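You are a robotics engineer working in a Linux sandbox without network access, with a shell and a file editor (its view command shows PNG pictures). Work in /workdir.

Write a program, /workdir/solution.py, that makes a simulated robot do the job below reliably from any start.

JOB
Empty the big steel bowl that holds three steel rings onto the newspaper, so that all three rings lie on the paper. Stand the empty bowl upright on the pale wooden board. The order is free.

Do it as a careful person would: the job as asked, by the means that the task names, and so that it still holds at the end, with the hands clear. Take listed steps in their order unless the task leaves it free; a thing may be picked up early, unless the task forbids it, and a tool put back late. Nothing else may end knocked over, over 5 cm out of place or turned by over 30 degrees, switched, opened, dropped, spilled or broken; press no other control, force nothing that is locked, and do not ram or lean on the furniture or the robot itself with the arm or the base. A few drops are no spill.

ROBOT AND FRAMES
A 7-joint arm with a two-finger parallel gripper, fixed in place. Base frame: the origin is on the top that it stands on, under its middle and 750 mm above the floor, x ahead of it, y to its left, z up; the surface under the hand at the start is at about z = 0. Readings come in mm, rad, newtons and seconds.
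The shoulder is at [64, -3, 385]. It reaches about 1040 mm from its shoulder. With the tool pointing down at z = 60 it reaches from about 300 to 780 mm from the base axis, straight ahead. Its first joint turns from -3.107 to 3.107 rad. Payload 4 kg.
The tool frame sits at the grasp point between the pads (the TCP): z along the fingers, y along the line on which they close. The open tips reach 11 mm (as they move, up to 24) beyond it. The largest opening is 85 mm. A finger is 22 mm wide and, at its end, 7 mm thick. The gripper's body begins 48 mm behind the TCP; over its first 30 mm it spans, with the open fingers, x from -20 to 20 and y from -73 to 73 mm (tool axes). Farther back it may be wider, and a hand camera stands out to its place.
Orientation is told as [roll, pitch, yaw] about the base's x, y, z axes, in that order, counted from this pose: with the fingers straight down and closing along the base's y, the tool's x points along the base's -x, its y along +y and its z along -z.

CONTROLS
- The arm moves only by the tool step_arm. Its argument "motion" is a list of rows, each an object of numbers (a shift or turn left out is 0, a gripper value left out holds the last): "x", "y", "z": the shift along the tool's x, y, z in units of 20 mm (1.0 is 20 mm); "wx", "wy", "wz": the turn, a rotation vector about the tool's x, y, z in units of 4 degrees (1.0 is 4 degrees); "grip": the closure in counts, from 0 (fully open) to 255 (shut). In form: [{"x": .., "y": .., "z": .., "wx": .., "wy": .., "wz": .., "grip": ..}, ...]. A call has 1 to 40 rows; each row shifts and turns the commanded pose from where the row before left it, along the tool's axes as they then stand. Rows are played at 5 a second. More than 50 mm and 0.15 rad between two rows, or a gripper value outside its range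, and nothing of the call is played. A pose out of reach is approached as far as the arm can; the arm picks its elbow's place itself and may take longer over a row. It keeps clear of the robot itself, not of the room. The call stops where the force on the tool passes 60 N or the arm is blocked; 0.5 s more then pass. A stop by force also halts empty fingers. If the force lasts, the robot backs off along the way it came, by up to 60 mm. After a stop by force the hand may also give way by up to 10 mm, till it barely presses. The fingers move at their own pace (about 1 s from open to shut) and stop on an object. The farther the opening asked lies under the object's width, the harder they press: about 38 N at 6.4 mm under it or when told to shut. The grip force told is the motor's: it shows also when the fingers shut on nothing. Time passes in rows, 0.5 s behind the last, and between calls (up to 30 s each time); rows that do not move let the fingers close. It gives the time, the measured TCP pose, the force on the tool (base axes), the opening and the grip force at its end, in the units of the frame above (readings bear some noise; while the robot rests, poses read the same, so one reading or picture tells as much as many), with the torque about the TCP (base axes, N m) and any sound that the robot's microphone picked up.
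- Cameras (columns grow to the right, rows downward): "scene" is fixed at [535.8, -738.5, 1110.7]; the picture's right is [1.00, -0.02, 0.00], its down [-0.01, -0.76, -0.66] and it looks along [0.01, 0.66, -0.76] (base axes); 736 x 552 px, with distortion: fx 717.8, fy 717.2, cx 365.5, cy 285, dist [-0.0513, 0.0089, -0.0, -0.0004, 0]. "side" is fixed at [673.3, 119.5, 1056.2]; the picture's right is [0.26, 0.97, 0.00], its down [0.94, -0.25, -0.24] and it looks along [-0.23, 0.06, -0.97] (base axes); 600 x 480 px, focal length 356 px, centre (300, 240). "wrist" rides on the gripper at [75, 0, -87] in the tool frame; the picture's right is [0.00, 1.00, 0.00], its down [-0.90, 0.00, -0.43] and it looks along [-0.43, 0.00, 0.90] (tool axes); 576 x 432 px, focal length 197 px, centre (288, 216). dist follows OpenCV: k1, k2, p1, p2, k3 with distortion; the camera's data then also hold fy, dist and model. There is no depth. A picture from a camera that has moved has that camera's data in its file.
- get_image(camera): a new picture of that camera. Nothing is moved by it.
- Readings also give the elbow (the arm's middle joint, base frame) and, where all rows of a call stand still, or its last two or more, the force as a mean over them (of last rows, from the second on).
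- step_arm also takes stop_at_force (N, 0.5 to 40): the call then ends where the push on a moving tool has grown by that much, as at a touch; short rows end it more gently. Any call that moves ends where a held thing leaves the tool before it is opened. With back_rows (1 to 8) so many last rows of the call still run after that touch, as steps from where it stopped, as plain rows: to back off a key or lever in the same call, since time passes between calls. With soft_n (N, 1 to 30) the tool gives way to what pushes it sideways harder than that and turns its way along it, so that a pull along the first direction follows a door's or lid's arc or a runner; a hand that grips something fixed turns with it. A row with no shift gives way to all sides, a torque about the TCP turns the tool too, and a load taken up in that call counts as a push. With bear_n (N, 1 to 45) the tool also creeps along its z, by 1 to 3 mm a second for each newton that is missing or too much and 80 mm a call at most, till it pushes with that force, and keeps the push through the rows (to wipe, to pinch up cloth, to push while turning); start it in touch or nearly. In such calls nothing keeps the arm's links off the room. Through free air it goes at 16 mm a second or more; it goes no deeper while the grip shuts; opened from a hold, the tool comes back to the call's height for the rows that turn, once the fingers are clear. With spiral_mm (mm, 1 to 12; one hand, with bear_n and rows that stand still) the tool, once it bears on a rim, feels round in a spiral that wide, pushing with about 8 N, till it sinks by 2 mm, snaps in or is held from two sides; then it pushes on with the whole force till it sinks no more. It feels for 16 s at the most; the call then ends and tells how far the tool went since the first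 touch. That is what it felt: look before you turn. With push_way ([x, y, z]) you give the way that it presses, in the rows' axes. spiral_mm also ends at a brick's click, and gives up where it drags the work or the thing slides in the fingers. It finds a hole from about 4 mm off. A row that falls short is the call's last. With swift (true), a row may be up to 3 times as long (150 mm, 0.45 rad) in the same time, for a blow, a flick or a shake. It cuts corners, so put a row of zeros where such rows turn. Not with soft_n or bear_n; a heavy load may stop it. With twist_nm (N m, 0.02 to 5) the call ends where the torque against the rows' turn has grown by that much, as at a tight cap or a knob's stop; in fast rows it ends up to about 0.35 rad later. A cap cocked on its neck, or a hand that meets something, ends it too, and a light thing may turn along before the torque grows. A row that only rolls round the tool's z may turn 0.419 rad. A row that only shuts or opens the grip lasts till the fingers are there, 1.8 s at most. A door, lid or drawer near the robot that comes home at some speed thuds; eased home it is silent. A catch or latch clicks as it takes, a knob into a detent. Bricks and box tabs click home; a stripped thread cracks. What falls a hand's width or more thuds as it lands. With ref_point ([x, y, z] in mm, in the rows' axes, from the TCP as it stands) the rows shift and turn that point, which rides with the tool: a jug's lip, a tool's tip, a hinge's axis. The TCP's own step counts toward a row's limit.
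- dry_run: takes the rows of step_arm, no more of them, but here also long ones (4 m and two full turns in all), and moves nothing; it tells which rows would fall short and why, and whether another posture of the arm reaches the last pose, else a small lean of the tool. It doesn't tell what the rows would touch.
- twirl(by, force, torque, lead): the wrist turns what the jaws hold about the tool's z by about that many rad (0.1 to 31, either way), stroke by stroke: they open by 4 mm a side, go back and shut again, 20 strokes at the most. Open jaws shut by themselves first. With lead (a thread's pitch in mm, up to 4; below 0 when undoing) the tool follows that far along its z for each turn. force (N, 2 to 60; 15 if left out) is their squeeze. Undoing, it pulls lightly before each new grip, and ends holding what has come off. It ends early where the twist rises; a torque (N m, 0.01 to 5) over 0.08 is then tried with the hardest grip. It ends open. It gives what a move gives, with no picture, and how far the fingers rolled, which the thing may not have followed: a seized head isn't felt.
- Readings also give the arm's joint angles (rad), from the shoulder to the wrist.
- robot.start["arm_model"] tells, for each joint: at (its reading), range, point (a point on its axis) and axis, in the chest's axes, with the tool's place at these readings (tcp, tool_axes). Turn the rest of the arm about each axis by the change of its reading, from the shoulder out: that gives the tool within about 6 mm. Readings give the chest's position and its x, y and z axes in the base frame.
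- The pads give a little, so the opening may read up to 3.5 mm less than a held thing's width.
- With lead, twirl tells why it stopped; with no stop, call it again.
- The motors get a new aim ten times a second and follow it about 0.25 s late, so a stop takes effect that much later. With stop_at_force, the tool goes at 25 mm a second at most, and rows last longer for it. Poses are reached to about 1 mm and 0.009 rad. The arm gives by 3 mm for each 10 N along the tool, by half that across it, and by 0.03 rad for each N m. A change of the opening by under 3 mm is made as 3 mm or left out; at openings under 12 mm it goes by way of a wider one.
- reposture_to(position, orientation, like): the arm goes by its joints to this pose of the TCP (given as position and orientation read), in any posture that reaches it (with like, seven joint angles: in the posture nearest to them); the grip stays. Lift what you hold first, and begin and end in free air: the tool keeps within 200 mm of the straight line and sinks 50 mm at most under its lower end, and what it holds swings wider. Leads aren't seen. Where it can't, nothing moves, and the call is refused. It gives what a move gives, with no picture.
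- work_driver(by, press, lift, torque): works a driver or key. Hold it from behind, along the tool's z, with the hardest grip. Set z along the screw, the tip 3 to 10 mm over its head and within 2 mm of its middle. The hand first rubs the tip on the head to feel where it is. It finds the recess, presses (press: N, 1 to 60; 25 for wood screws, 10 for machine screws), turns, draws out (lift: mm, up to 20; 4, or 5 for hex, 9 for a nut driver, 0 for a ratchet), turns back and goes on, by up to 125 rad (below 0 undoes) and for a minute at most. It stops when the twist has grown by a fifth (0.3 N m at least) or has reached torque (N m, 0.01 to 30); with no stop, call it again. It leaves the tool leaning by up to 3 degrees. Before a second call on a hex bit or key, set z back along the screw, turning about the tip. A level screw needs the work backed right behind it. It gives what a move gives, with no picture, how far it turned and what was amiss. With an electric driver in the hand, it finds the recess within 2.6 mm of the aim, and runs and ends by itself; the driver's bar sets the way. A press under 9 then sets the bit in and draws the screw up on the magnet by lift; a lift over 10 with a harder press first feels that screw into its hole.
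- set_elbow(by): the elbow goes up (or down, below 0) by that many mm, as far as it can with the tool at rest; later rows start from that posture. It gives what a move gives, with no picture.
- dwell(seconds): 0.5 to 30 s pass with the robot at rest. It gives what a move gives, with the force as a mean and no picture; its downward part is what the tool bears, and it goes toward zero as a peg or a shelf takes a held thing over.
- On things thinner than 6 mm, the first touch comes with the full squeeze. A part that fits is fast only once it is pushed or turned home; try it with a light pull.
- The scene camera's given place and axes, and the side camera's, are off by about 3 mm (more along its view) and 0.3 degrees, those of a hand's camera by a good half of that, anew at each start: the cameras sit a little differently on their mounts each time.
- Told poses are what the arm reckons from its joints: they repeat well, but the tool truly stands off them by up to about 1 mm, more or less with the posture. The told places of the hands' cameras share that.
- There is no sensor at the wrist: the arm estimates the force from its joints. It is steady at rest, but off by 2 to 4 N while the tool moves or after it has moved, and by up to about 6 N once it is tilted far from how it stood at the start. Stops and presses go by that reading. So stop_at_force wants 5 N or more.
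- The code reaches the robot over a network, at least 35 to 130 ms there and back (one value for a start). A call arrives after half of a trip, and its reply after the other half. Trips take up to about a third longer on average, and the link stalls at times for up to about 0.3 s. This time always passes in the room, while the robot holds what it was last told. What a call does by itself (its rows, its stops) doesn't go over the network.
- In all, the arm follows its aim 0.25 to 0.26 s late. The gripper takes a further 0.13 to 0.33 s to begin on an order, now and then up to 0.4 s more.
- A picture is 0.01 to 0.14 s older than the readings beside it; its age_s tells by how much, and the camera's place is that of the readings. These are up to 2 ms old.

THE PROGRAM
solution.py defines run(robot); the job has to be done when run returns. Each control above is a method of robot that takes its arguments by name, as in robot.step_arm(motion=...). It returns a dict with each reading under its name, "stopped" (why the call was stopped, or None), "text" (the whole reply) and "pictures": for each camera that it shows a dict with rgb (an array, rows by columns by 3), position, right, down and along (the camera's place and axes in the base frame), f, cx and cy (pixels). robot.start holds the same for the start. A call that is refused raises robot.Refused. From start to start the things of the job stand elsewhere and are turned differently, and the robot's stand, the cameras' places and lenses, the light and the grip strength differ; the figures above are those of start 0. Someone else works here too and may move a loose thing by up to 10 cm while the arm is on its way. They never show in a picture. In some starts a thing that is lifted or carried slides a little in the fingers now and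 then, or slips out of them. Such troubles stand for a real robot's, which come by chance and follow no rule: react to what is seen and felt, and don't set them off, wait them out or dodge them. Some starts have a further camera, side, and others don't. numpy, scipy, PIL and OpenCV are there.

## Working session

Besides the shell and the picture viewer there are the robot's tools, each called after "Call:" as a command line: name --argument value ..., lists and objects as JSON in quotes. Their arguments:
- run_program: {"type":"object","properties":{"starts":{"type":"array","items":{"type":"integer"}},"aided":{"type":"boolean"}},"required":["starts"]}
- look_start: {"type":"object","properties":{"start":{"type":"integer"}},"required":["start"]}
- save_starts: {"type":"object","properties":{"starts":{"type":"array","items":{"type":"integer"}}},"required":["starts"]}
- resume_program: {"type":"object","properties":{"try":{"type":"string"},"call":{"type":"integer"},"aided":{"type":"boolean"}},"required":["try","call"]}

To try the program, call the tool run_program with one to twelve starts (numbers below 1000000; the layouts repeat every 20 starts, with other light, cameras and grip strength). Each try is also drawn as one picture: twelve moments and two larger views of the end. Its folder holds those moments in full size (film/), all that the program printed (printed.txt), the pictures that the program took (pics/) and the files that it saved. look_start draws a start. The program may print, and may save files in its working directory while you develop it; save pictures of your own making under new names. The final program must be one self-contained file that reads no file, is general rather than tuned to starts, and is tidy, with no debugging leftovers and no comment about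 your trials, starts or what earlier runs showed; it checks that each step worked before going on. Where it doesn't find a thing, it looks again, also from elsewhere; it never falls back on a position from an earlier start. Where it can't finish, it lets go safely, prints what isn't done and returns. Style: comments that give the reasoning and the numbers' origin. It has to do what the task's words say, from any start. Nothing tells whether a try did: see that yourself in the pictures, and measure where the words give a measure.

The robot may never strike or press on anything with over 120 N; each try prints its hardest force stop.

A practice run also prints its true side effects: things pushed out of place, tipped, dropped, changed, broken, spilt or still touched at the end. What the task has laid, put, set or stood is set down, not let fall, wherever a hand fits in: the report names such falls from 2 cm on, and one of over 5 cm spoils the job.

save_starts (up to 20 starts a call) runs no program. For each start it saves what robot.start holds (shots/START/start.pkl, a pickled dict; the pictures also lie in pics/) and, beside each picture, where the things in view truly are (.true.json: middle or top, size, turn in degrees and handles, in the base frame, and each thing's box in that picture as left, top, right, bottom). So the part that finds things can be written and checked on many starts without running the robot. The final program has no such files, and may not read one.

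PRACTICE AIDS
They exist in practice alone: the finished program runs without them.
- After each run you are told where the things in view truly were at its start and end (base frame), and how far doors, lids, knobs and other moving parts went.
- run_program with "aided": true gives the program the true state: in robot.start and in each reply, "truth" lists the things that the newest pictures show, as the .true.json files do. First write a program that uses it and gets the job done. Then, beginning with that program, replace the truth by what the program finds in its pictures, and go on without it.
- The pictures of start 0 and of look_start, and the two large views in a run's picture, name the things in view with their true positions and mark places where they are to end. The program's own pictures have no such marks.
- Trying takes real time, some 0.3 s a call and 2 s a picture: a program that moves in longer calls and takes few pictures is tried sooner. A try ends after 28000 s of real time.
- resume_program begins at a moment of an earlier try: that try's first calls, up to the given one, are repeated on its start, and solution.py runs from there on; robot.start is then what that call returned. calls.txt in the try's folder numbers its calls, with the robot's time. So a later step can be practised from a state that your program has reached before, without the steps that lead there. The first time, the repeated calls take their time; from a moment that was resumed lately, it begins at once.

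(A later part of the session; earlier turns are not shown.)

Call:
run_program --starts '[30,31,32,33,34,36]' --aided true

```text
start 30: the program ran to its end; ended at 181 s after 112 calls; force stops 0; side effects: none; picture: runs/017_start30/film.png
truly, at the start (base frame, mm): small ring form middle [849.0, 40.0, 17.0], turned 58.0 degrees; newspaper sheet middle [545.0, -155.0, 0.0], its own corners [[335.0, -149.0, 0.0], [573.0, -363.0, 1.0], [754.0, -162.0, 0.0], [516.0, 52.0, 1.0]], 100% lying open; middle ring form middle [803.0, -24.0, 17.0], turned 58.0 degrees; big ring form middle [770.0, 42.0, 17.0], turned 58.0 degrees; big steel bowl middle [807.0, 25.0, 30.0], turned 58.0 degrees; drying board top [612.0, 244.0, 12.0], turned -45.0 degrees; small clay slab middle [335.0, 132.0, 24.0]; large clay slab middle [324.0, 146.0, 11.0]; drying board middle [612.0, 244.0, 6.0], turned -45.0 degrees; wide steel plate middle [315.0, 139.0, 10.0], turned -45.0 degrees; wheel head middle [746.0, -350.0, 65.0], turned to 0.0 degrees (shut 0.0, open 360.0)
truly, at the end (base frame, mm): small ring form middle [608.0, -190.0, 13.0], turned 4.0 degrees; newspaper sheet middle [545.0, -155.0, 0.0], its own corners [[335.0, -149.0, 0.0], [573.0, -363.0, 1.0], [754.0, -162.0, 0.0], [516.0, 52.0, 1.0]], 100% lying open; middle ring form middle [538.0, -149.0, 13.0], turned 2.0 degrees; big ring form middle [547.0, -251.0, 13.0], turned -39.0 degrees; big steel bowl middle [607.0, 236.0, 42.0], turned 78.0 degrees; drying board top [612.0, 244.0, 12.0], turned -45.0 degrees; small clay slab middle [335.0, 132.0, 24.0]; large clay slab middle [324.0, 146.0, 11.0]; wide steel plate middle [315.0, 139.0, 10.0], turned -45.0 degrees
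truly, parts that move: wheel head turns from 0 (shut) to 360 (open) degrees: 0 at the start, 0 to 0 on the way, 0 at the end; press lid turns from 0 (shut) to 105 (open) degrees: -0 at the start, -0 to -0 on the way, -0 at the end
Looking again: the load slipped out of the fingers.
Done: the three rings lie on the paper and the empty bowl stands on the board.

start 31: the program ran to its end; ended at 542 s after 406 calls; force stops 0; side effects: none; picture: runs/017_start31/film.png
truly, at the start (base frame, mm): small ring form middle [743.0, 104.0, 17.0], turned 118.0 degrees; newspaper sheet middle [509.0, -120.0, 0.0], its own corners [[300.0, -113.0, 0.0], [538.0, -327.0, 1.0], [718.0, -127.0, 0.0], [481.0, 87.0, 1.0]], 100% lying open; middle ring form middle [774.0, 32.0, 17.0], turned 118.0 degrees; big ring form middle [701.0, 37.0, 17.0], turned 118.0 degrees; big steel bowl middle [734.0, 60.0, 30.0], turned 118.0 degrees; drying board top [576.0, 280.0, 12.0], turned -45.0 degrees; drying board middle [576.0, 280.0, 6.0], turned -45.0 degrees; small clay slab middle [299.0, 167.0, 24.0]; large clay slab middle [288.0, 181.0, 11.0]
truly, at the end (base frame, mm): small ring form middle [455.0, -197.0, 21.0], turned -64.0 degrees; newspaper sheet middle [506.0, -127.0, 0.0], its own corners [[297.0, -124.0, 0.0], [539.0, -334.0, 1.0], [716.0, -130.0, 0.0], [474.0, 80.0, 1.0]], 100% lying open; middle ring form middle [558.0, -111.0, 13.0], turned 42.0 degrees; big ring form middle [497.0, -177.0, 14.0], turned 24.0 degrees; big steel bowl middle [579.0, 273.0, 42.0], turned 140.0 degrees; drying board top [576.0, 280.0, 12.0], turned -45.0 degrees; small clay slab middle [299.0, 167.0, 24.0]; large clay slab middle [288.0, 181.0, 11.0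]; wide steel plate middle [280.0, 175.0, 10.0], turned -45.0 degrees; wheel head middle [711.0, -314.0, 65.0], turned to 0.0 degrees (shut 0.0, open 360.0)
truly, parts that move: wheel head turns from 0 (shut) to 360 (open) degrees: 0 at the start, 0 to 0 on the way, 0 at the end
Looking again: the load slipped out of the fingers.
Looking again: a ring is not to be seen lying flat anywhere.
Looking again: a ring is not to be seen lying flat anywhere.
Looking again: a ring is not to be seen lying flat anywhere.
Looking again: the ring is not where it was.
Looking again: a ring is not to be seen lying flat anywhere.
Looking again: the ring is not where it was.
Looking again: the ring is not where it was.
Looking again: a ring is not to be seen lying flat anywhere.
Looking again: the ring is not where it was.
Looking again: the ring is not where it was.
Looking again: the ring is not where it was.
Not done: 2 of 3 rings were seen to lie on the paper, and the bowl was seen to stand on the board.

start 32: the program ran to its end; ended at 185 s after 120 calls; force stops 0; side effects: none; picture: runs/017_start32/film.png
truly, at the start (base frame, mm): small ring form middle [734.0, 103.0, 17.0], turned 145.0 degrees; newspaper sheet middle [509.0, -120.0, 0.0], its own corners [[300.0, -113.0, 0.0], [538.0, -327.0, 1.0], [718.0, -127.0, 0.0], [481.0, 87.0, 1.0]], 100% lying open; middle ring form middle [795.0, 54.0, 17.0], turned 145.0 degrees; big ring form middle [728.0, 24.0, 17.0], turned 145.0 degrees; big steel bowl middle [747.0, 60.0, 30.0], turned 145.0 degrees; drying board top [576.0, 280.0, 12.0], turned -45.0 degrees; drying board middle [576.0, 280.0, 6.0], turned -45.0 degrees; small clay slab middle [299.0, 167.0, 24.0]; large clay slab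 middle [288.0, 181.0, 11.0]; clay scrap middle [218.0, 444.0, 7.0]; wide steel plate middle [280.0, 175.0, 10.0], turned -45.0 degrees; rough clay lump middle [332.0, 600.0, 37.0]; clay spatula middle [185.0, 449.0, 24.0], turned 47.0 degrees; deep steel plate middle [259.0, 537.0, 12.0], turned -45.0 degrees; clay ball middle [181.0, 521.0, 21.0]; tall vase middle [49.0, 528.0, 214.0], turned -45.0 degrees
truly, at the end (base frame, mm): small ring form middle [460.0, -102.0, 13.0], turned 92.0 degrees; newspaper sheet middle [509.0, -120.0, 0.0], its own corners [[300.0, -113.0, 0.0], [538.0, -327.0, 1.0], [718.0, -127.0, 0.0], [481.0, 87.0, 1.0]], 100% lying open; middle ring form middle [564.0, -109.0, 13.0], turned 91.0 degrees; big ring form middle [497.0, -174.0, 13.0], turned 141.0 degrees; big steel bowl middle [572.0, 273.0, 42.0], turned 166.0 degrees; drying board top [576.0, 280.0, 12.0], turned -45.0 degrees; small clay slab middle [299.0, 167.0, 24.0]; large clay slab middle [288.0, 181.0, 11.0]; wide steel plate middle [280.0, 175.0, 10.0], turned -45.0 degrees; wheel head middle [711.0, -314.0, 65.0], turned to 0.0 degrees (shut 0.0, open 360.0)
truly, parts that move: wheel head turns from 0 (shut) to 360 (open) degrees: 0 at the start, 0 to 0 on the way, 0 at the end
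Done: the three rings lie on the paper and the empty bowl stands on the board.

start 33: the program ran to its end; ended at 223 s after 128 calls; force stops 0; side effects: none; picture: runs/017_start33/film.png
truly, at the start (base frame, mm): small ring form middle [754.0, 96.0, 17.0], turned -121.0 degrees; newspaper sheet middle [509.0, -120.0, 0.0], its own corners [[300.0, -113.0, 0.0], [538.0, -327.0, 1.0], [718.0, -127.0, 0.0], [481.0, 87.0, 1.0]], 100% lying open; middle ring form middle [798.0, 160.0, 17.0], turned -121.0 degrees; big ring form middle [832.0, 95.0, 17.0], turned -121.0 degrees; big steel bowl middle [795.0, 111.0, 30.0], turned -121.0 degrees; drying board top [576.0, 280.0, 12.0], turned -45.0 degrees; small clay slab middle [299.0, 167.0, 24.0]; large clay slab middle [288.0, 181.0, 11.0]; wide steel plate middle [280.0, 175.0, 10.0], turned -45.0 degrees; drying board middle [576.0, 280.0, 6.0], turned -45.0 degrees
truly, at the end (base frame, mm): small ring form middle [500.0, -173.0, 13.0], turned -129.0 degrees; newspaper sheet middle [509.0, -120.0, 0.0], its own corners [[300.0, -113.0, 0.0], [538.0, -327.0, 1.0], [718.0, -127.0, 0.0], [481.0, 87.0, 1.0]], 100% lying open; middle ring form middle [457.0, -107.0, 13.0], turned 172.0 degrees; big ring form middle [565.0, -115.0, 13.0], turned -173.0 degrees; big steel bowl middle [572.0, 275.0, 42.0], turned -107.0 degrees; drying board top [576.0, 280.0, 12.0], turned -45.0 degrees; small clay slab middle [299.0, 167.0, 24.0]; large clay slab middle [288.0, 181.0, 11.0]; wide steel plate middle [280.0, 175.0, 10.0], turned -45.0 degrees; wheel head middle [711.0, -314.0, 65.0], turned to 0.0 degrees (shut 0.0, open 360.0)
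truly, parts that move: wheel head turns from 0 (shut) to 360 (open) degrees: 0 at the start, 0 to 0 on the way, 0 at the end
Done: the three rings lie on the paper and the empty bowl stands on the board.

start 34: the program ran to its end; ended at 180 s after 124 calls; force stops 0; side effects: none; picture: runs/017_start34/film.png
truly, at the start (base frame, mm): small ring form middle [687.0, 134.0, 17.0], turned -130.0 degrees; newspaper sheet middle [474.0, -85.0, 0.0], its own corners [[265.0, -78.0, 0.0], [502.0, -292.0, 1.0], [683.0, -91.0, 0.0], [445.0, 123.0, 1.0]], 100% lying open; middle ring form middle [741.0, 191.0, 17.0], turned -130.0 degrees; big ring form middle [765.0, 121.0, 17.0], turned -130.0 degrees; big steel bowl middle [731.0, 143.0, 30.0], turned -130.0 degrees; drying board top [541.0, 315.0, 12.0], turned -45.0 degrees; small clay slab middle [264.0, 202.0, 24.0]; large clay slab middle [253.0, 216.0, 11.0]; wide steel plate middle [244.0, 210.0, 10.0], turned -45.0 degrees; clay scrap middle [183.0, 479.0, 7.0]; clay spatula middle [149.0, 485.0, 24.0], turned 47.0 degrees; clay ball middle [146.0, 556.0, 21.0]; small steel bowl middle [14.0, 365.0, 18.0], turned -45.0 degrees; deep steel plate middle [223.0, 572.0, 12.0], turned -45.0 degrees; tall vase middle [14.0, 564.0, 214.0], turned -45.0 degrees; yellow flower bunch middle [26.0, 551.0, 355.0], turned -45.0 degrees
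truly, at the end (base frame, mm): small ring form middle [532.0, -85.0, 13.0], turned 176.0 degrees; newspaper sheet middle [474.0, -85.0, 0.0], its own corners [[265.0, -78.0, 0.0], [502.0, -292.0, 1.0], [683.0, -91.0, 0.0], [445.0, 123.0, 1.0]], 100% lying open; middle ring form middle [432.0, -48.0, 13.0], turned 173.0 degrees; big ring form middle [461.0, -138.0, 13.0], turned 154.0 degrees; big steel bowl middle [535.0, 306.0, 42.0], turned -112.0 degrees; drying board top [541.0, 315.0, 12.0], turned -45.0 degrees; wheel head middle [675.0, -279.0, 65.0], turned to 0.0 degrees (shut 0.0, open 360.0); small clay slab middle [264.0, 202.0, 24.0]; large clay slab middle [253.0, 216.0, 11.0]; wide steel plate middle [244.0, 210.0, 10.0], turned -45.0 degrees
truly, parts that move: wheel head turns from 0 (shut) to 360 (open) degrees: 0 at the start, 0 to 0 on the way, 0 at the end
Done: the three rings lie on the paper and the empty bowl stands on the board.

start 36: the program ran to its end; ended at 183 s after 117 calls; force stops 0; side effects: none; picture: runs/017_start36/film.png
truly, at the start (base frame, mm): small ring form middle [498.0, 588.0, 17.0], turned -3.0 degrees; newspaper sheet middle [445.0, 275.0, 0.0], its own corners [[292.0, 132.0, 0.0], [612.0, 149.0, 1.0], [598.0, 418.0, 0.0], [278.0, 401.0, 1.0]], 100% lying open; middle ring form middle [420.0, 597.0, 17.0], turned -3.0 degrees; big ring form middle [461.0, 658.0, 17.0], turned -3.0 degrees; big steel bowl middle [464.0, 618.0, 30.0], turned -3.0 degrees; drying board top [210.0, 605.0, 12.0], turned 0.0 degrees; drying board middle [210.0, 605.0, 6.0], turned 0.0 degrees; small clay slab middle [94.0, 330.0, 24.0]; large clay slab middle [76.0, 332.0, 11.0]; wide steel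 plate middle [74.0, 321.0, 10.0], turned 0.0 degrees; ball stylus middle [666.0, 661.0, 79.0], turned 0.0 degrees
truly, at the end (base frame, mm): small ring form middle [462.0, 272.0, 13.0], turned -76.0 degrees; newspaper sheet middle [445.0, 275.0, 0.0], its own corners [[292.0, 132.0, 0.0], [612.0, 148.0, 1.0], [598.0, 418.0, 0.0], [278.0, 402.0, 1.0]], 100% lying open; middle ring form middle [475.0, 344.0, 13.0], turned -65.0 degrees; big ring form middle [409.0, 212.0, 13.0], turned -112.0 degrees; big steel bowl middle [212.0, 603.0, 42.0], turned 7.0 degrees; drying board top [210.0, 605.0, 12.0], turned 0.0 degrees; small clay slab middle [94.0, 330.0, 24.0]; large clay slab middle [76.0, 332.0, 11.0]; wide steel plate middle [74.0, 321.0, 10.0], turned 0.0 degrees; wheel head middle [725.0, 280.0, 65.0], turned to 0.0 degrees (shut 0.0, open 360.0)
truly, parts that move: wheel head turns from 0 (shut) to 360 (open) degrees: 0 at the start, 0 to 0 on the way, 0 at the end
Looking again: the load slipped out of the fingers.
Done: the three rings lie on the paper and the empty bowl stands on the board.
```

```bash
cd /workdir && python3 dev/audit.py 017 | cut -c1-700
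```

```text
017_start30 DONE  96/z14/t0 9/z13/t0 73/z14/t0 bowl 9/z42/t0 maxF 3 bowl 0.41 board 0.49 paper 0.91 ring 0.53
      dropped on purpose at [554.3, -164.8, 68.2]; >the load slipped out of the fingers.
017_start31 NOT DONE  51/z14/t1 54/z14/t0 87/z21/t90 bowl 7/z42/t0 maxF 4 bowl 0.37 board 0.46 paper 0.88 ring 0.42
      dropped on purpose at [543.3, 142.6, 115.8]; >the load slipped out of the fingers.; #65 MOVED newspaper sheet by 8 to [506.0, -127.0, 0.0] tcp [516, -205, 68]; >a ring is not to be seen lying flat anywhere.; >a ring is not to be seen lying flat anywhere.; >a ring is not to be seen lying flat anywhere.; >the ring is not where it was.; >a ring is not to be seen lying flat anywhere.; >the ring is not where it was.; >the ring is not where it was.; >a ring is not to be seen lying flat anywhere.; >the ring is not where it was.; >the ring is not where it was.; >the ring is not where it was.; Not done: 2 of 3 rings were seen to lie on the paper, and the bowl was seen to stand on the board.
017_start32 DONE  55/z14/t0 56/z13/t0 52/z13/t0 bowl 7/z42/t0 maxF 3 bowl 0.41 board 0.53 paper 0.89 ring 0.57
      shifted bowl; shifted paper
017_start33 DONE  56/z14/t0 54/z13/t0 54/z13/t0 bowl 7/z42/t0 maxF 5 bowl 0.40 board 0.47 paper 0.91 ring 0.71
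      shifted board; #34 held touch z=74
017_start34 DONE  55/z13/t0 56/z13/t0 58/z13/t0 bowl 11/z42/t0 maxF 4 bowl 0.36 board 0.50 paper 0.74 ring 0.70
      shifted bowl; shifted board; shifted paper
017_start36 DONE  72/z13/t0 75/z13/t0 17/z13/t0 bowl 3/z42/t0 maxF 4 bowl 0.42 board 0.60 paper 0.92 ring 0.74
      #25 held touch z=73; dropped on purpose at [468.6, 271.8, 68.2]; >the load slipped out of the fingers.; #77 ringtouch z=33
```

```bash
cd /workdir && cat dev/see.py
```

```text
"""Empty the steel bowl's three rings onto the newspaper and stand the bowl on the board.

The rings may lie beyond the reach of a hand that points down, so the bowl is first carried to
the board by its near rim. Then each ring is taken out by its wall and set down on the paper,
since poured rings could roll away. Every step begins with a fresh look at how things stand, so
what has slipped or has been moved is taken up again from where it then lies.

Lengths are in mm and angles in rad, in the base frame. The table top is z = 0.
"""
import itertools
from collections import namedtuple
from contextlib import suppress

import cv2
import numpy as np
from scipy.spatial.transform import Rotation

# Measured sizes of the job's things.
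BOWL_R, BOWL_H = 97.0, 60.0                 # the middle of the rim's 4 mm wide bead, and its height
BOWL_FOOT_R, BOWL_FLOOR = 77.0, 4.0         # the flat foot's radius, and the floor's thickness
BOWL_TAPER = np.radians(5)                  # how far the bowl's wall leans outward
RING_RS, RING_H = (35.0, 28.0, 21.0), 25.0  # outer radii and height; the walls are 2 mm thick
BOARD_SIZE, BOARD_H = (260.0, 200.0), 12.0
PAPER_SIZE = (320.0, 270.0)

# An outline's score is about the share of it that the pictures bear out, from 0 to 1. These
# limits lie between what a thing scores in plain view and what clutter scores by chance.
BOWL_SEEN, RING_SEEN, BOARD_SEEN, PAPER_SEEN = 0.52, 0.42, 0.35, 0.6

Rect = namedtuple("Rect", "xy angle size score")
Circle = namedtuple("Circle", "xy z r score")  # a level rim, z being its height


# ---------------------------------------------------------------- geometry

def unit(angle):
    return np.array([np.cos(angle), np.sin(angle)])


def bearing(xy):
    return np.arctan2(xy[1], xy[0])


def wrap(angle):
    return (angle + np.pi) % (2 * np.pi) - np.pi


def distance(a, b):
    return float(np.linalg.norm(np.subtract(a[:2], b[:2])))


def gap(xy, r, rings):
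    """The room between a circle and the nearest of these rings; below 0 if they overlap."""
    return min((distance(xy, ring.xy) - ring.r - r for ring in rings), default=np.inf)


def corners(rect):
    along, across = unit(rect.angle) * rect.size[0] / 2, unit(rect.angle + np.pi / 2) * rect.size[1] / 2
    return [rect.xy + i * along + j * across for i in (-1, 1) for j in (-1, 1)]


def inset(rect, xy):
    """How far a point lies inside the rectangle's nearest edge; below 0 if it is outside."""
    along, across = (abs((xy - rect.xy) @ unit(rect.angle + turn)) for turn in (0, np.pi / 2))
    return np.minimum(rect.size[0] / 2 - along, rect.size[1] / 2 - across)


def ball(centre, radius):
    ways = np.array([w for w in itertools.product((-1, 0, 1), repeat=3) if any(w)], float)
    return centre + radius * ways / np.linalg.norm(ways, axis=1, keepdims=True)


def bowl_solid(bowl):
    """Points that enclose the bowl, with 6 mm to spare."""
    return np.array([[*(bowl.xy + (BOWL_R + 6) * unit(a)), z]
                     for a in np.arange(0, 2 * np.pi, 0.2) for z in (bowl.z - BOWL_H, bowl.z + 2)])


def hand_solids(position, axes, opening):
    """Convex point sets that enclose the pads, the links and the body: the gripper's sizes plus 2 mm or more."""
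    half = opening / 2
    tip = 25 - 13 * (opening / 85) ** 2.5  # the tips reach 11 mm past the TCP when open, 24 when shut
    pad = [(half - 1, tip), (half + 9, tip), (half - 1, tip - 42), (half + 12, tip - 42)]
    link = [(half - 2, tip - 36), (half + 24, tip - 36), (5, -80), (85, -80)]
    solids = [[(x, side * y, z) for y, z in outline for x in (-width, width)]
              for outline, width in ((pad, 13), (link, 21)) for side in (-1, 1)]
    solids.append(list(itertools.product((-38, 38), (-45, 45), (-48, -85))))
    return [position + np.array(solid) @ axes.T for solid in solids]


# ---------------------------------------------------------------- seeing

NOWHERE = -5000  # the pixel given to points that a camera cannot see


def project(cam, points):
    """Pixels of base-frame points, by OpenCV's lens model."""
    rel = np.asarray(points, float) - cam["position"]
    depth = rel @ cam["along"]
    x, y = (rel @ cam[axis] / np.maximum(depth, 1.0) for axis in ("right", "down"))
    in_front = depth > 15
    if cam.get("dist") is not None:
        k1, k2, p1, p2, k3 = cam["dist"]
        r2 = x * x + y * y
        in_front &= r2 < 1.5  # far outside the picture the lens model folds back into it
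        gain = 1 + r2 * (k1 + r2 * (k2 + r2 * k3))
        x, y = (x * gain + 2 * p1 * x * y + p2 * (r2 + 2 * x * x),
                y * gain + 2 * p2 * x * y + p1 * (r2 + 2 * y * y))
    uv = np.stack([cam["cx"] + cam["f"] * x, cam["cy"] + cam.get("fy", cam["f"]) * y], -1)
    return np.where(in_front[..., None], np.clip(uv, NOWHERE, -NOWHERE), NOWHERE)


def hide(cam, *solids):
    """The picture with the pixels that convex solids cover struck from its mask "free"."""
    free = cam.get("free", np.ones(cam["rgb"].shape[:2], np.uint8)).copy()
    for points in solids:
        uv = project(cam, points)
        uv = uv[uv[:, 0] > NOWHERE]
        if len(uv) > 2:
            cv2.fillConvexPoly(free, cv2.convexHull(np.round(uv).astype(np.int32)), 0)
    return dict(cam, free=free)


class TopView:
    """A picture redrawn on the level plane at height z, in cells of `step` mm.

    What lies in that plane has its true size and place there, whichever camera saw it.
    Colours are kept as logarithms, so that their differences don't depend on the light.
    """

    def __init__(self, cam, centre, half, z, step):
        ticks = np.arange(-int(half / step), int(half / step) + 1) * step
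        self.step = step
        self.xy = np.stack(np.meshgrid(centre[0] + ticks, centre[1] + ticks), -1)
        self.pixel = np.linalg.norm(np.append(centre, z) - cam["position"]) / cam["f"]
        uv = project(cam, np.dstack([self.xy, np.full(self.xy.shape[:2], z)])).astype(np.float32)
        rgb = cam["rgb"].astype(np.float32)
        if step > 1.5 * self.pixel:  # cells coarser than the pixels would alias
            rgb = cv2.GaussianBlur(rgb, (0, 0), 0.4 * step / self.pixel)
        warped = cv2.remap(rgb, uv, None, cv2.INTER_CUBIC, borderMode=cv2.BORDER_REPLICATE)
        self.log = np.log(np.maximum(warped, 0) + 8)  # the 8 grey levels damp the grain in the dark
        seen = cv2.remap(cam["free"], uv, None, cv2.INTER_NEAREST)
        self.seen = cv2.erode(seen, np.ones((5, 5), np.uint8)).astype(np.float32)


def gradient(image, sigma):
    smooth = cv2.GaussianBlur(image, (0, 0), sigma)
    return [cv2.Sobel(smooth, cv2.CV_32F, *way, scale=1 / 8) for way in ((1, 0), (0, 1))]


def correlate(image, kernel):
    return cv2.filter2D(image, -1, kernel.astype(np.float32), borderType=cv2.BORDER_CONSTANT)


def find_rect(cams, size, z, wooden, near=None):
    """The board (wooden) or the paper: within 350 mm of `near`, or anywhere in reach.

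    Both are less red than the table, so redness rises outward all round their edge. The sum
    of that outward rise over an outline equals its divergence summed over the inside, which
    one correlation gives for all places. Only wood is yellowish, which tells the two apart.
    """
    centre, half, step = ((0, 0), 1050, 5.0) if near is None else (near, 350, 3.0)
    views = [TopView(cam, centre, half, z, step) for cam in cams]
    rise_x = rise_y = misfit = 0
    for view in views:
        # log(green / blue) is over 0.3 on wood and under it on paper.
        yellow = np.clip((cv2.blur(view.log[..., 1] - view.log[..., 2], (3, 3)) - 0.3) / 0.08, -1, 1)
        misfit = misfit + view.seen * np.maximum(-yellow if wooden else yellow, 0)
        gx, gy = gradient(view.log[..., 0] - view.log[..., 1], 1.0)
        weight = view.seen / np.sqrt(gx * gx + gy * gy + 0.012 ** 2)  # each edge above the grain counts 1
        if wooden:  # the board's edge has wood on both sides
            weight *= cv2.erode((yellow + 1) / 2, np.ones((7, 7), np.uint8))
        rise_x, rise_y = rise_x + gx * weight, rise_y + gy * weight
    count = np.maximum(sum(view.seen for view in views), 1)
    divergence = gradient(rise_x / count, 1.0)[0] + gradient(rise_y / count, 1.0)[1]
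    # The share of the outline that shows an edge, less most of the share of the area with the wrong colour.
    field = divergence * step / (2 * sum(size)) - 0.7 * misfit / count * step ** 2 / np.prod(size)
    n = int(np.hypot(*size) / 2 / step) + 2
    x, y = np.meshgrid(*[np.arange(-n, n + 1) * step] * 2)

    def best_at(angle):
        c, s = unit(angle)
        inside = np.minimum(size[0] / 2 - abs(x * c + y * s), size[1] / 2 - abs(y * c - x * s))
        score = correlate(field, np.clip(inside / step + 0.5, 0, 1))
        at = np.unravel_index(score.argmax(), score.shape)
        return Rect(views[0].xy[at], angle, size, float(score[at]))

    rough = best_of(map(best_at, np.radians(np.arange(0, 180, 4))))
    rect = best_of(map(best_at, rough.angle + np.radians(np.arange(-3, 4))))
    # Up to half of the outline may be hidden at no cost: the bowl covers that much of the board.
    outline = abs(inset(rect, views[0].xy)) < step
    in_view = np.any([view.seen[outline] for view in views], axis=0).mean()
    return rect._replace(score=rect.score / max(in_view, 0.5))


def best_of(things):
    return max(things, key=lambda thing: thing.score)


def believed(thing, least, near=None):
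    """The thing, or None if it scores too little. Half will do right where it was last seen."""
    stayed = near is not None and distance(thing.xy, near) < 20
    return thing if thing.score >= (least / 2 if stayed else least) else None


def find_board(cams, bowl, near=None):
    cams = [hide(cam, bowl_solid(bowl)) for cam in cams]
    return believed(find_rect(cams, BOARD_SIZE, BOARD_H, True, near), BOARD_SEEN, near)


def find_paper(cams, near=None):
    return believed(find_rect(cams, PAPER_SIZE, 0, False, near), PAPER_SEEN, near)


def edge_field(view):
    """The edges' directions as cos and sin of twice the angle, fading where there is only grain.

    Polished steel mirrors its surroundings, so only the run of an edge tells, not its contrast.
    """
    sigma = max(0.6, 0.5 * view.pixel / view.step)
    gx, gy = gradient(view.log.mean(-1), sigma)
    xx, yy, xy = (cv2.GaussianBlur(a, (0, 0), 1.0) for a in (gx * gx, gy * gy, gx * gy))
    energy = xx + yy + (0.02 / sigma) ** 2  # the grain is about 2 % of the brightness
    return (xx - yy) / energy * view.seen, 2 * xy / energy * view.seen


def find_circles(cams, centre, reach, z, radii, step, count):
    """For each radius, the `count` best level circles at height z that lie within `reach` of the centre."""
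    views = [TopView(cam, centre, reach + 8, z, step) for cam in cams]
    cos2, sin2 = (sum(parts) for parts in zip(*map(edge_field, views)))
    seen, places = sum(view.seen for view in views), views[0].xy
    found = []
    for r in radii:
        n = int(r / step) + 4
        x, y = np.meshgrid(*[np.arange(-n, n + 1) * step] * 2)
        band = np.exp(-0.5 * ((np.hypot(x, y) - r) / step) ** 2)
        band /= band.sum()
        turn = 2 * np.arctan2(y, x)
        score = correlate(cos2, band * np.cos(turn)) + correlate(sin2, band * np.sin(turn))
        score /= np.maximum(correlate(seen, band), 0.75 * len(views))  # a quarter may be hidden at no cost
        score[np.linalg.norm(places - centre, axis=-1) > reach - r] = -1
        found.append([])
        for _ in range(count):
            at = np.unravel_index(score.argmax(), score.shape)
            found[-1].append(Circle(places[at], z, r, float(score[at])))
            score[np.linalg.norm(places - places[at], axis=-1) < r / 5] = -1  # the same circle again
    return found


def find_rings(cams, centre, reach, floor, radii=RING_RS, step=0.7):
    """The rings that lie on a floor of that height within `reach` of the centre.

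    A ring's foot and the reflections in its wall look like a smaller ring inside it,
    so the rings are chosen together: none inside another, and best none across another.
    """
    circles = find_circles(cams, centre, reach, floor + RING_H, [r - 1 for r in radii], step, 6)
    options = [[None] + [c._replace(r=r) for c in some] for r, some in zip(radii, circles)]

    def worth(rings):
        total = sum(ring.score - RING_SEEN for ring in rings)
        for a, b in itertools.combinations(rings, 2):
            apart = distance(a.xy, b.xy)
            total -= (apart < abs(a.r - b.r) + 5) + 0.1 * (apart < a.r + b.r - 3)
        return total

    return max(([ring for ring in choice if ring] for choice in itertools.product(*options)), key=worth)


def find_rim(cams, near, top=BOWL_H + BOARD_H):
    """The bowl's rim, up to a board's thickness under the height `top`.

    It is sought within 130 mm of `near`: someone may have moved it by 100.
    """
    rim = best_of(find_circles(cams, near, BOWL_R + 130, z, [BOWL_R], 1.2, 1)[0][0]
                  for z in top - np.linspace(0, BOARD_H, 4))
    return believed(rim, BOWL_SEEN, near)


def scout_bowl(cams):
    """The bowl anywhere in reach. Other round things are as wide, so half its score is for its rings."""
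    bowls = []
    for cam in cams:
        for rim in find_circles([cam], (0, 0), 1100, BOWL_H, [BOWL_R], 2.5, 6)[0]:
            rings = find_rings([cam], rim.xy, BOWL_R, BOWL_FLOOR, step=1.2)
            bowls.append(rim._replace(score=(rim.score + sum(ring.score for ring in rings) / 3) / 2))
    return believed(best_of(bowls), BOWL_SEEN)
```

```bash
cd /workdir && cat dev/act.py
```

```text
# ---------------------------------------------------------------- moving

# heading: the way the wrist camera stands out from the tool. lean: the way the tool's top
# is tipped from upright, as a level vector whose length is the angle.
Pose = namedtuple("Pose", "xyz heading lean")

FINGERTIP = 24.0  # how far nearly shut fingers reach past the TCP
EMPTY = 1.0       # fingers shut on nothing read 0, on a ring's wall or the bowl's over 2
TOUCH = 8.0       # N: twice the error of the force reading in motion
# The TCP's height for work over the bowl: the fingertips clear its rim on the board (72),
# and the wrist passes under the window sill, which it meets with the TCP at 124.
OVER_BOWL = 108.0


class Hitch(Exception):
    """A step has not worked; the job goes on from a new look."""


def tipping(lean):
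    return Rotation.from_rotvec([-lean[1], lean[0], 0]).as_matrix()


def tool_axes(heading, lean=(0, 0)):
    c, s = unit(heading)
    return tipping(lean) @ np.array([[c, s, 0], [s, -c, 0], [0, 0, -1]])


def rows_through(poses):
    """step_arm's rows: shifts in units of 20 mm and turns in units of 4 degrees, in the tool's axes."""
    rows = []
    for a, b in zip(poses, poses[1:]):
        back = tool_axes(a.heading, a.lean).T
        shift = back @ (b.xyz - a.xyz) / 20
        turn = Rotation.from_matrix(back @ tool_axes(b.heading, b.lean)).as_rotvec() / np.radians(4)
        rows.append(dict(zip(("x", "y", "z", "wx", "wy", "wz"), map(float, [*shift, *turn]))))
    return rows


class Arm:
    """Checked moves in the base frame.

    The hand's turn is given as its twist: its heading, counted from the line out from the
    base. That is about the last joint's angle, so twists within 3 rad keep off its stops.
    """

    def __init__(self, robot):
        self.robot = robot
        self.holding = False
        self.read(robot.start)
        self.aim = self.measured()

    def read(self, reply):
        self.reply = reply
        self.xyz = np.array(reply["position"], float)
        self.axes = Rotation.from_euler("xyz", reply["orientation"]).as_matrix() @ np.diag([-1, 1, -1])
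        self.opening = reply["opening"]

    def measured(self):
        up = -self.axes[:, 2]
        lean = up[:2] / np.sinc(np.arccos(min(up[2], 1.0)) / np.pi)
        heading = bearing((tipping(lean).T @ self.axes)[:, 0])
        about = bearing(self.xyz) + self.reply["joint angles"][6]
        return Pose(self.xyz, about + wrap(heading - about), lean)

    def go(self, xy=None, z=None, twist=None, lean=None, speed=200, touch=None):
        """Moves straight at `speed` mm/s; what is left out stays. True if a touch of `touch` N ended it."""
        start = self.aim
        xyz = np.append(start.xyz[:2] if xy is None else xy, start.xyz[2] if z is None else z)
        twist = start.heading - bearing(start.xyz) if twist is None else twist
        goal = Pose(xyz, bearing(xyz) + twist, start.lean if lean is None else np.array(lean, float))
        # Five rows a second, each under the limit of 0.15 rad. Easing in and out takes half as long again.
        turn = abs(goal.heading - start.heading) + np.linalg.norm(goal.lean - start.lean)
        count = max(5 * np.linalg.norm(goal.xyz - start.xyz) / speed, turn / 0.13, 1)
        t = np.linspace(0, 1, int(np.ceil(count if touch else 1.5 * count)) + 1)
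        shares = t if touch else t * t * (3 - 2 * t)
        rows = rows_through([Pose(*(a + (b - a) * s for a, b in zip(start, goal))) for s in shares])
        guard = {"stop_at_force": touch} if touch else {}
        for first in range(0, len(rows), 40):
            self.read(self.robot.step_arm(motion=rows[first:first + 40], **guard))
            stopped = self.reply["stopped"]
            if stopped:
                break
        arrived = not stopped and np.linalg.norm(self.xyz - goal.xyz) < 6
        # A call's rows count from where the tool is, but with a load from the last aim, under which it sags.
        self.aim = goal if arrived and self.holding else self.measured()
        if self.holding and (self.opening < EMPTY or "left the tool" in (stopped or "")):
            raise Hitch("the load slipped out of the fingers")
        if not arrived and not (touch and stopped):
            raise Hitch("the arm did not get to its aim")
        return not arrived

    def back_off(self, z):
        """Rises along the tool's own axis, so that leaning fingers don't brush what they held."""
        self.go(self.aim.xyz[:2] + self.aim.lean * (z - self.aim.xyz[2]), z, speed=100)

    def straighten(self, twist):
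        """Takes that twist by the joints, with the elbow straight above the line out from the base."""
        q, out = self.reply["joint angles"], float(bearing(self.xyz))
        self.read(self.robot.reposture_to(position=self.xyz.tolist(),
                                          orientation=[0.0, 0.0, float(wrap(out + twist + np.pi))],
                                          like=[out, q[1], 0.0, q[3], 0.0, q[5], float(twist)]))
        self.aim = self.measured()
        if self.reply["stopped"]:
            raise Hitch("the arm could not change its posture")

    def draw_back(self, facing):
        """High up and near the base: clear of all things, with a view of the whole table."""
        self.go(430 * unit(bearing(facing)), 300, lean=(0, 0))

    def open(self, width):
        self.holding = False
        if abs(self.opening - width) > 3:  # the gripper makes no smaller changes
            self.read(self.robot.step_arm(motion=[{"grip": round(255 * (1 - width / 85))}, {}]))

    def pinch(self):
        self.read(self.robot.step_arm(motion=[{"grip": 255}, {}]))
        self.holding = True
        if self.opening < EMPTY:
            raise Hitch("the fingers shut on nothing")

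    def let_go(self):
        """After a hitch: sets down what is still held, and rises clear."""
        with suppress(Hitch, self.robot.Refused):
            if self.holding and self.opening >= EMPTY:
                self.go(z=FINGERTIP + 2, speed=15, touch=TOUCH)
        with suppress(Hitch, self.robot.Refused):
            if self.holding:
                self.open(28)
            if self.xyz[2] < OVER_BOWL:
                self.back_off(OVER_BOWL)

    def picture(self, name="wrist"):
        """A new picture, with the robot itself masked out."""
        solids = hand_solids(self.xyz, self.axes, self.opening)
        if name != "wrist":  # the arm as 110 mm thick rods from hand to shoulder, and the wrist camera
            joints = [self.xyz - 100 * self.axes[:, 2], self.xyz - 310 * self.axes[:, 2],
                      np.array(self.reply["elbow"]), np.array(self.reply["chest position"])]
            solids += [np.vstack([ball(a, 55), ball(b, 55)]) for a, b in zip(joints, joints[1:])]
            solids.append(ball(self.xyz + self.axes @ [70, 0, -115], 50))
        return hide(self.robot.get_image(camera=name)["pictures"][name], *solids)

    def all_pictures(self):
        return {name: self.picture(name) for name in self.robot.start["pictures"]}


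# ---------------------------------------------------------------- the job

LOOK_HIGH = 190.0  # from here the wrist camera takes in the whole board or paper
RING_HANG = 30.0   # a held ring's foot under the TCP: the fingertips stay 6 mm above its floor


def rim_hold(centre):
    """Where the bowl is pinched, on its rim's nearest point, and the tool's lean there.

    Leaning with the wall makes the bowl hang level. Past the upright tool's reach it has to
    lean more, about the wrist 310 mm above the TCP, and the bowl then tips a little.
    """
    out = unit(bearing(centre))
    hold = centre - (BOWL_R - 2) * out
    return hold, -(BOWL_TAPER + np.clip((np.linalg.norm(hold) - 770) / 310, 0, 0.3)) * out


def if_moved(old, new):
    """With a load in hand the view is poor, so a new place is taken only if it differs clearly."""
    return new if new and distance(old.xy, new.xy) > 20 else old


class Job:
    def __init__(self, robot):
        self.arm = Arm(robot)
        self.bowl = self.board = self.paper = None
        self.side = 1.0           # which way the wrist camera is turned: toward the paper's side
        self.surveyed = False     # the three things' places are known
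        self.bowl_stands = False  # the bowl was seen on the board
        self.on_paper = []        # the rings last seen on or by the paper
        self.laid = []            # those of them that lie well

    # ---- looking

    def confirm(self, name, thing):
        """Passes on what was found; if it wasn't, the whole table has to be searched again."""
        if thing is None:
            self.surveyed = False
            raise Hitch(f"the {name} is not to be seen where it was")
        return thing

    def lookouts(self):
        """Ever more pictures of the table: as the arm stands, then drawn back and facing either way."""
        cams = [*self.arm.all_pictures().values()]
        if self.bowl is None:  # a thing that has been lost from view is always sought from elsewhere too
            yield cams
        for twist in (-np.pi / 2, np.pi / 2):
            self.arm.open(85)
            self.arm.draw_back(self.arm.xyz)
            self.arm.straighten(twist)
            cams = [*cams, *self.arm.all_pictures().values()]
            yield cams

    def survey(self):
        """Finds the bowl, the board and the paper, and brings the arm into its working posture."""
        for cams in self.lookouts():
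            # Once rings have left the bowl they no longer vouch for it, but its place is known.
            bowl = find_rim(cams, self.bowl.xy) if self.laid else scout_bowl(cams)
            board, paper = bowl and find_board(cams, bowl), find_paper(cams)
            if bowl and board and paper:
                break
        else:
            raise Hitch("the bowl, the board and the paper are not all to be seen")
        self.bowl, self.board, self.paper = bowl, board, paper
        self.side = np.copysign(1.0, wrap(bearing(paper.xy) - bearing(board.xy)))
        self.arm.go(paper.xy, 250, lean=(0, 0))  # the freest place for a change of posture
        self.arm.straighten(self.side * np.pi / 2)
        self.surveyed, self.bowl_stands = True, False

    def two_views(self, centre, z):
        """Two wrist pictures of a place, 60 mm apart: true rims agree in them, reflections don't.

        The camera stands out 75 mm and looks back at the fingers. With the TCP 40 mm behind
        the place, that lies midway between the picture's edge and the open fingertips.
        """
        out, twist = bearing(centre), self.side * 1.15
        self.arm.open(85)
        cams = []
        for nearer in (85, 25):
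            self.arm.go(centre - 40 * unit(out + twist) - nearer * unit(out), z, twist, (0, 0))
            cams.append(self.arm.picture())
        return cams

    def check_bowl(self):
        """Looks at the board, from the side away from the sill, and notes whether the bowl stands on it."""
        self.arm.go(self.board.xy - 110 * unit(bearing(self.board.xy)), LOOK_HIGH, self.side * 1.2, (0, 0))
        self.arm.open(85)
        cams = [self.arm.picture()]
        if inset(self.board, self.bowl.xy) > -BOWL_FOOT_R:
            self.bowl = self.confirm("bowl", find_rim(cams, self.bowl.xy))
        self.board = self.confirm("board", find_board(cams, self.bowl, self.board.xy))
        self.bowl_stands = inset(self.board, self.bowl.xy) > BOWL_FOOT_R - 5  # 5 mm: the error of seeing

    def check_paper(self):
        """Notes the rings that lie well: 5 mm and more inside the paper, and across no other."""
        cams = self.two_views(self.paper.xy, LOOK_HIGH)
        self.paper = self.confirm("paper", find_paper(cams, self.paper.xy))
        self.on_paper = find_rings(cams, self.paper.xy, 220, 0)
        self.laid = []
        for ring in sorted(self.on_paper, key=lambda ring: -ring.score):
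            if inset(self.paper, ring.xy) > ring.r + 5 and gap(ring.xy, ring.r, self.laid) > -4:
                self.laid.append(ring)

    def rings_in_bowl(self):
        """The rings on the bowl's floor, once it is seen that the bowl still stands where it was put."""
        cams = self.two_views(self.bowl.xy, OVER_BOWL)
        was, self.bowl = self.bowl, self.confirm("bowl", find_rim(cams, self.bowl.xy))
        if distance(was.xy, self.bowl.xy) > 15:
            self.bowl_stands = False
            raise Hitch("the bowl has moved")
        return find_rings(cams, self.bowl.xy, BOWL_R - 5, BOARD_H + BOWL_FLOOR)

    def stray_rings(self):
        """Searches from the board to beyond the paper for rings that are not in the bowl and don't lie well."""
        missing = set(RING_RS) - {ring.r for ring in self.laid}
        first = self.board.xy - 60 * unit(bearing(self.board.xy))  # clear of the sill
        for share in (0.0, 0.35, 0.7, 1.0, 1.3):  # some 150 mm apart, half of what a look takes in
            centre = first + share * (self.paper.xy - first)
            cams = [hide(cam, bowl_solid(self.bowl)) for cam in self.two_views(centre, LOOK_HIGH)]
            rings = [ring for floor in (0, BOARD_H) for ring in find_rings(cams, centre, 260, floor)
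                     if ring.r in missing and (inset(self.board, ring.xy) > 0) == (floor > 0)]
            if rings:
                return rings
        raise Hitch("a ring is not to be seen lying flat anywhere")

    # ---- the bowl

    def bowl_place(self):
        """The board's middle, 8 mm toward the robot: a wall behind leaves the hand little room."""
        across = unit(self.board.angle + np.pi / 2)
        return self.board.xy - np.copysign(8, across @ self.board.xy) * across

    def take_bowl(self):
        """Pinches the bowl's wall at the point nearest the base."""
        arm, twist = self.arm, self.side * np.pi / 2  # the fingers close along the line from the base
        for _ in range(4):  # till the rim is seen right under the hand
            hold, lean = rim_hold(self.bowl.xy)
            arm.go(hold + 55 * lean, OVER_BOWL + 5, twist, lean)
            was, self.bowl = self.bowl, self.confirm("bowl", find_rim([arm.picture()], self.bowl.xy))
            if distance(was.xy, self.bowl.xy) < 15:
                break
        else:
            raise Hitch("the bowl does not stay in its place")
        if inset(self.board, self.bowl.xy) < -BOWL_FOOT_R:  # clear of the board, its height is certain
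            self.bowl = self.bowl._replace(z=BOWL_H)
        # With the TCP 5 mm under the rim the pads hold 29 mm of wall and stop 2 mm above the rings.
        hold, lean = rim_hold(self.bowl.xy)
        arm.open(28)  # 12 mm to either side of the wall
        arm.go(hold + 40 * lean, self.bowl.z + 35, twist, lean)
        if arm.go(hold, self.bowl.z - 5, speed=25, touch=TOUCH) and arm.xyz[2] > self.bowl.z + 8:
            raise Hitch("the fingers met the bowl's rim")
        arm.pinch()

    def carry_bowl(self):
        """Carries the bowl to the board, rings and all, and sets it down."""
        arm = self.arm
        self.take_bowl()
        on_table = arm.aim.xyz[2] - (self.bowl.z - BOWL_H)  # the TCP's height with the foot at z = 0
        lift = BOARD_H + 25  # room to slide in the fingers, yet a short fall should it slip
        arm.go(z=on_table + lift, speed=60)
        hold, lean = rim_hold(self.bowl_place())
        for _ in range(4):  # till the bowl is seen over its place: it swings aside in the pinch
            try:
                arm.go(hold, lean=lean, speed=125)
            finally:  # wherever the move has ended, the bowl is there
                self.bowl = Circle(arm.xyz[:2] + BOWL_R * unit(bearing(arm.xyz)), BOWL_H + lift, BOWL_R, 0)
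            cams = arm.all_pictures()
            self.bowl = find_rim([cams["wrist"]], self.bowl.xy, self.bowl.z) or self.bowl
            self.board = if_moved(self.board, find_board(cams.values(), self.bowl, self.board.xy))
            miss = self.bowl_place() - self.bowl.xy
            hold = hold + miss
            if np.linalg.norm(miss) < 25:
                break
        arm.go(hold, speed=60)
        # The bowl may have slid in the fingers: go down till it is felt to stand.
        if not arm.go(z=on_table - 10, speed=10, touch=TOUCH):
            raise Hitch("the bowl has met nothing to stand on")
        arm.open(28)
        arm.back_off(OVER_BOWL)

    # ---- the rings

    def pinch_worth(self, ring, twist, outward, rings, known):
        """How good a pinch on a ring's wall is, in mm of room."""
        ahead = unit(bearing(ring.xy) + twist)
        spot = ring.xy + (ring.r - 1) * outward

        def outline(aheads, outwards):
            return np.array([spot + a * ahead + b * outward for a in aheads for b in outwards])

        # The outer finger at an opening of 20 mm, the links at the rim's height, and above them
        # the gripper's body, the wrist and the camera.
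        finger, links = outline((-11, 0, 11), (2, 10, 18)), outline((-14, 14), (-42, 0, 42))
        above = [*outline((-20, 20), (-73, 73)), *outline((-50, 105), (-30, 30))]
        low, high = (np.linalg.norm(points - self.bowl.xy, axis=1) for points in (finger, links))
        if distance(ring.xy, self.bowl.xy) < BOWL_R:  # the bowl's inner radius is 86 down there, 94 on top
            room = min(86 - low.max(), 94 - high.max())
        else:
            room = min(low.min() - 92, high.min() - 101)
        others = [other for other in [*rings, *self.laid] if other is not ring]
        room = min(room, 14, *(gap(xy, 0, others) for xy in finger))  # more than 14 mm is no better
        overhang = -min(0, *(cv2.pointPolygonTest(known, tuple(map(float, xy)), True) for xy in above))
        # Ties go to a wrist near its usual twist, and to the ring that need pass over no other.
        return room - overhang - abs(abs(twist) - np.pi / 2) - distance(ring.xy, self.paper.xy) / 15

    def plan_pinch(self, rings):
        """The ring to take, the twist for it, and the way from its middle to the pinch."""
        # No wall stands between the base, the paper and the board.
        known = cv2.convexHull(np.array([(0, 0), *corners(self.paper), *corners(self.board)], np.float32))
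        plans = [(ring, twist, sign * unit(bearing(ring.xy) + twist + np.pi / 2))
                 for ring in rings for twist in self.side * np.arange(0.9, 2.65, 0.1) for sign in (-1, 1)]
        return max(plans, key=lambda plan: self.pinch_worth(*plan, rings, known))

    def take_ring(self, rings):
        """Pinches one of the rings by its wall; gives it and its middle in the tool's axes."""
        arm = self.arm
        ring, twist, outward = self.plan_pinch(rings)
        heading, floor = bearing(ring.xy) + twist, ring.z - RING_H

        def over_wall(z, **how):
            xy = ring.xy + (ring.r - 1) * outward
            return arm.go(xy, z, heading - bearing(xy), **how)

        arm.open(20)  # 9 mm to either side of the wall
        over_wall(OVER_BOWL)
        if over_wall(ring.z + FINGERTIP + 12, speed=25, touch=TOUCH):
            raise Hitch("the hand met something above the ring")
        close = find_rings([arm.picture()], ring.xy, ring.r + 10, floor, [ring.r])
        if not close:
            raise Hitch("the ring is not where it was")
        ring = close[0]
        over_wall(ring.z + FINGERTIP + 6)
        # A ring across the board's edge stops the fingers 6 mm early, and can still be pinched.
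        if over_wall(floor + RING_HANG, speed=25, touch=TOUCH) and arm.xyz[2] > floor + RING_HANG + 7:
            raise Hitch("the fingers met the ring's edge")
        arm.pinch()
        return ring, arm.axes.T @ np.append(ring.xy - arm.xyz[:2], 0)

    def free_spot(self, ring):
        """A place near the paper's middle with 25 mm for a finger all round, as far from the bowl as can be.

        Three rings fit on a circle of 55 mm, and later ones then pass over none. The wider
        circles are for when a ring that has slipped lies in the way.
        """
        others = [other for other in self.on_paper if other.r != ring.r]
        spots = [(self.paper.xy + r * unit(a), r) for r in (55, 75, 95) for a in np.radians(range(0, 360, 10))]

        def worth(spot):
            xy, r = spot
            return min(gap(xy, ring.r, others), inset(self.paper, xy) - ring.r, 25), -r, distance(xy, self.bowl.xy)

        return max(spots, key=worth)[0]

    def move_ring(self, rings):
        """Takes one of these rings to the paper and sets it down."""
        arm = self.arm
        ring, middle = self.take_ring(rings)
        if distance(ring.xy, self.bowl.xy) < 200:  # 14 mm over the rim, till the ring is past bowl and board
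            arm.go(z=self.bowl.z + 14 + RING_HANG, speed=100)
            arm.go(self.bowl.xy + 200 * unit(bearing(self.paper.xy - self.bowl.xy)), speed=150)
        arm.go(z=RING_H + 13 + RING_HANG, speed=150)  # no higher than it takes to clear the other rings
        twist = self.side * 2.2  # the camera stays over the near part of the table
        for _ in range(4):  # till the paper is seen under the ring
            spot = self.free_spot(ring)
            arm.go(spot - (tool_axes(bearing(spot) + twist) @ middle)[:2], twist=twist, speed=150)
            was = self.paper
            self.paper = if_moved(was, find_paper(arm.all_pictures().values(), was.xy))
            if self.paper is was:
                break
        # Pressing would drag the paper, so the aim is a bare touch; a ring that has slid stops sooner.
        arm.go(z=RING_HANG + 1, speed=15, touch=TOUCH - 2)
        arm.open(20)
        arm.back_off(OVER_BOWL)

    # ---- the whole

    def step(self):
        """Looks, and does the next thing that is missing. True once nothing is."""
        if not self.surveyed:
            self.survey()
        if not self.bowl_stands:
            self.check_bowl()
        if not self.bowl_stands:
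            self.carry_bowl()
            return False
        self.check_paper()
        rings = self.rings_in_bowl()
        if rings or len(self.laid) < len(RING_RS):
            self.move_ring(rings or self.stray_rings())
            return False
        self.check_bowl()
        return self.bowl_stands


def run(robot):
    job = Job(robot)
    for _ in range(16):  # five steps do the job; the rest are for hitches
        try:
            if job.step():
                print("Done: the three rings lie on the paper and the empty bowl stands on the board.")
                break
        except (Hitch, robot.Refused) as why:
            print(f"Looking again: {why}.")
            job.arm.let_go()
    else:
        print(f"Not done: {len(job.laid)} of 3 rings were seen to lie on the paper, and the bowl was",
              "seen" if job.bowl_stands else "not seen", "to stand on the board.")
    with suppress(Hitch, robot.Refused):
        job.arm.draw_back(job.paper.xy if job.paper else job.arm.xyz)
```

```bash
cd /workdir && cat mk.sh && ./mk.sh && wc solution.py && grep -n -i "truth\|open(\"\|pickle\|trace\|meddle" solution.py; awk '{ if (length($0) > 110) print FILENAME": "FNR": "length($0) }' solution.py; python3 -m pyflakes solution.py 2>&1 | head; python3 -c "import solution"; ls
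```

```text
#!/bin/bash
cd /workdir; cat dev/see.py dev/act.py "$@" > solution.py; python3 -c "import ast;ast.parse(open('/workdir/solution.py').read())"
  742  5025 36433 solution.py
solution.py: 80: 113
solution.py: 547: 112
solution.py: 679: 111
solution.py: 683: 115
python3.13: No module named pyflakes
dev
mk.sh
mkm.py
pics
runs
sh.sh
shots
solution.py
start0
tab.py
```

```bash
cd /workdir && sed -n '80p;547p;679p;683p' solution.py && ls runs | tail -5 && cmp <(cat dev/see.py dev/act.py) solution.py && echo same
```

```text
    """Convex point sets that enclose the pads, the links and the body: the gripper's sizes plus 2 mm or more."""
        """Searches from the board to beyond the paper for rings that are not in the bowl and don't lie well."""
        spots = [(self.paper.xy + r * unit(a), r) for r in (55, 75, 95) for a in np.radians(range(0, 360, 10))]
            return min(gap(xy, ring.r, others), inset(self.paper, xy) - ring.r, 25), -r, distance(xy, self.bowl.xy)
017_start31
017_start32
017_start33
017_start34
017_start36
same
```

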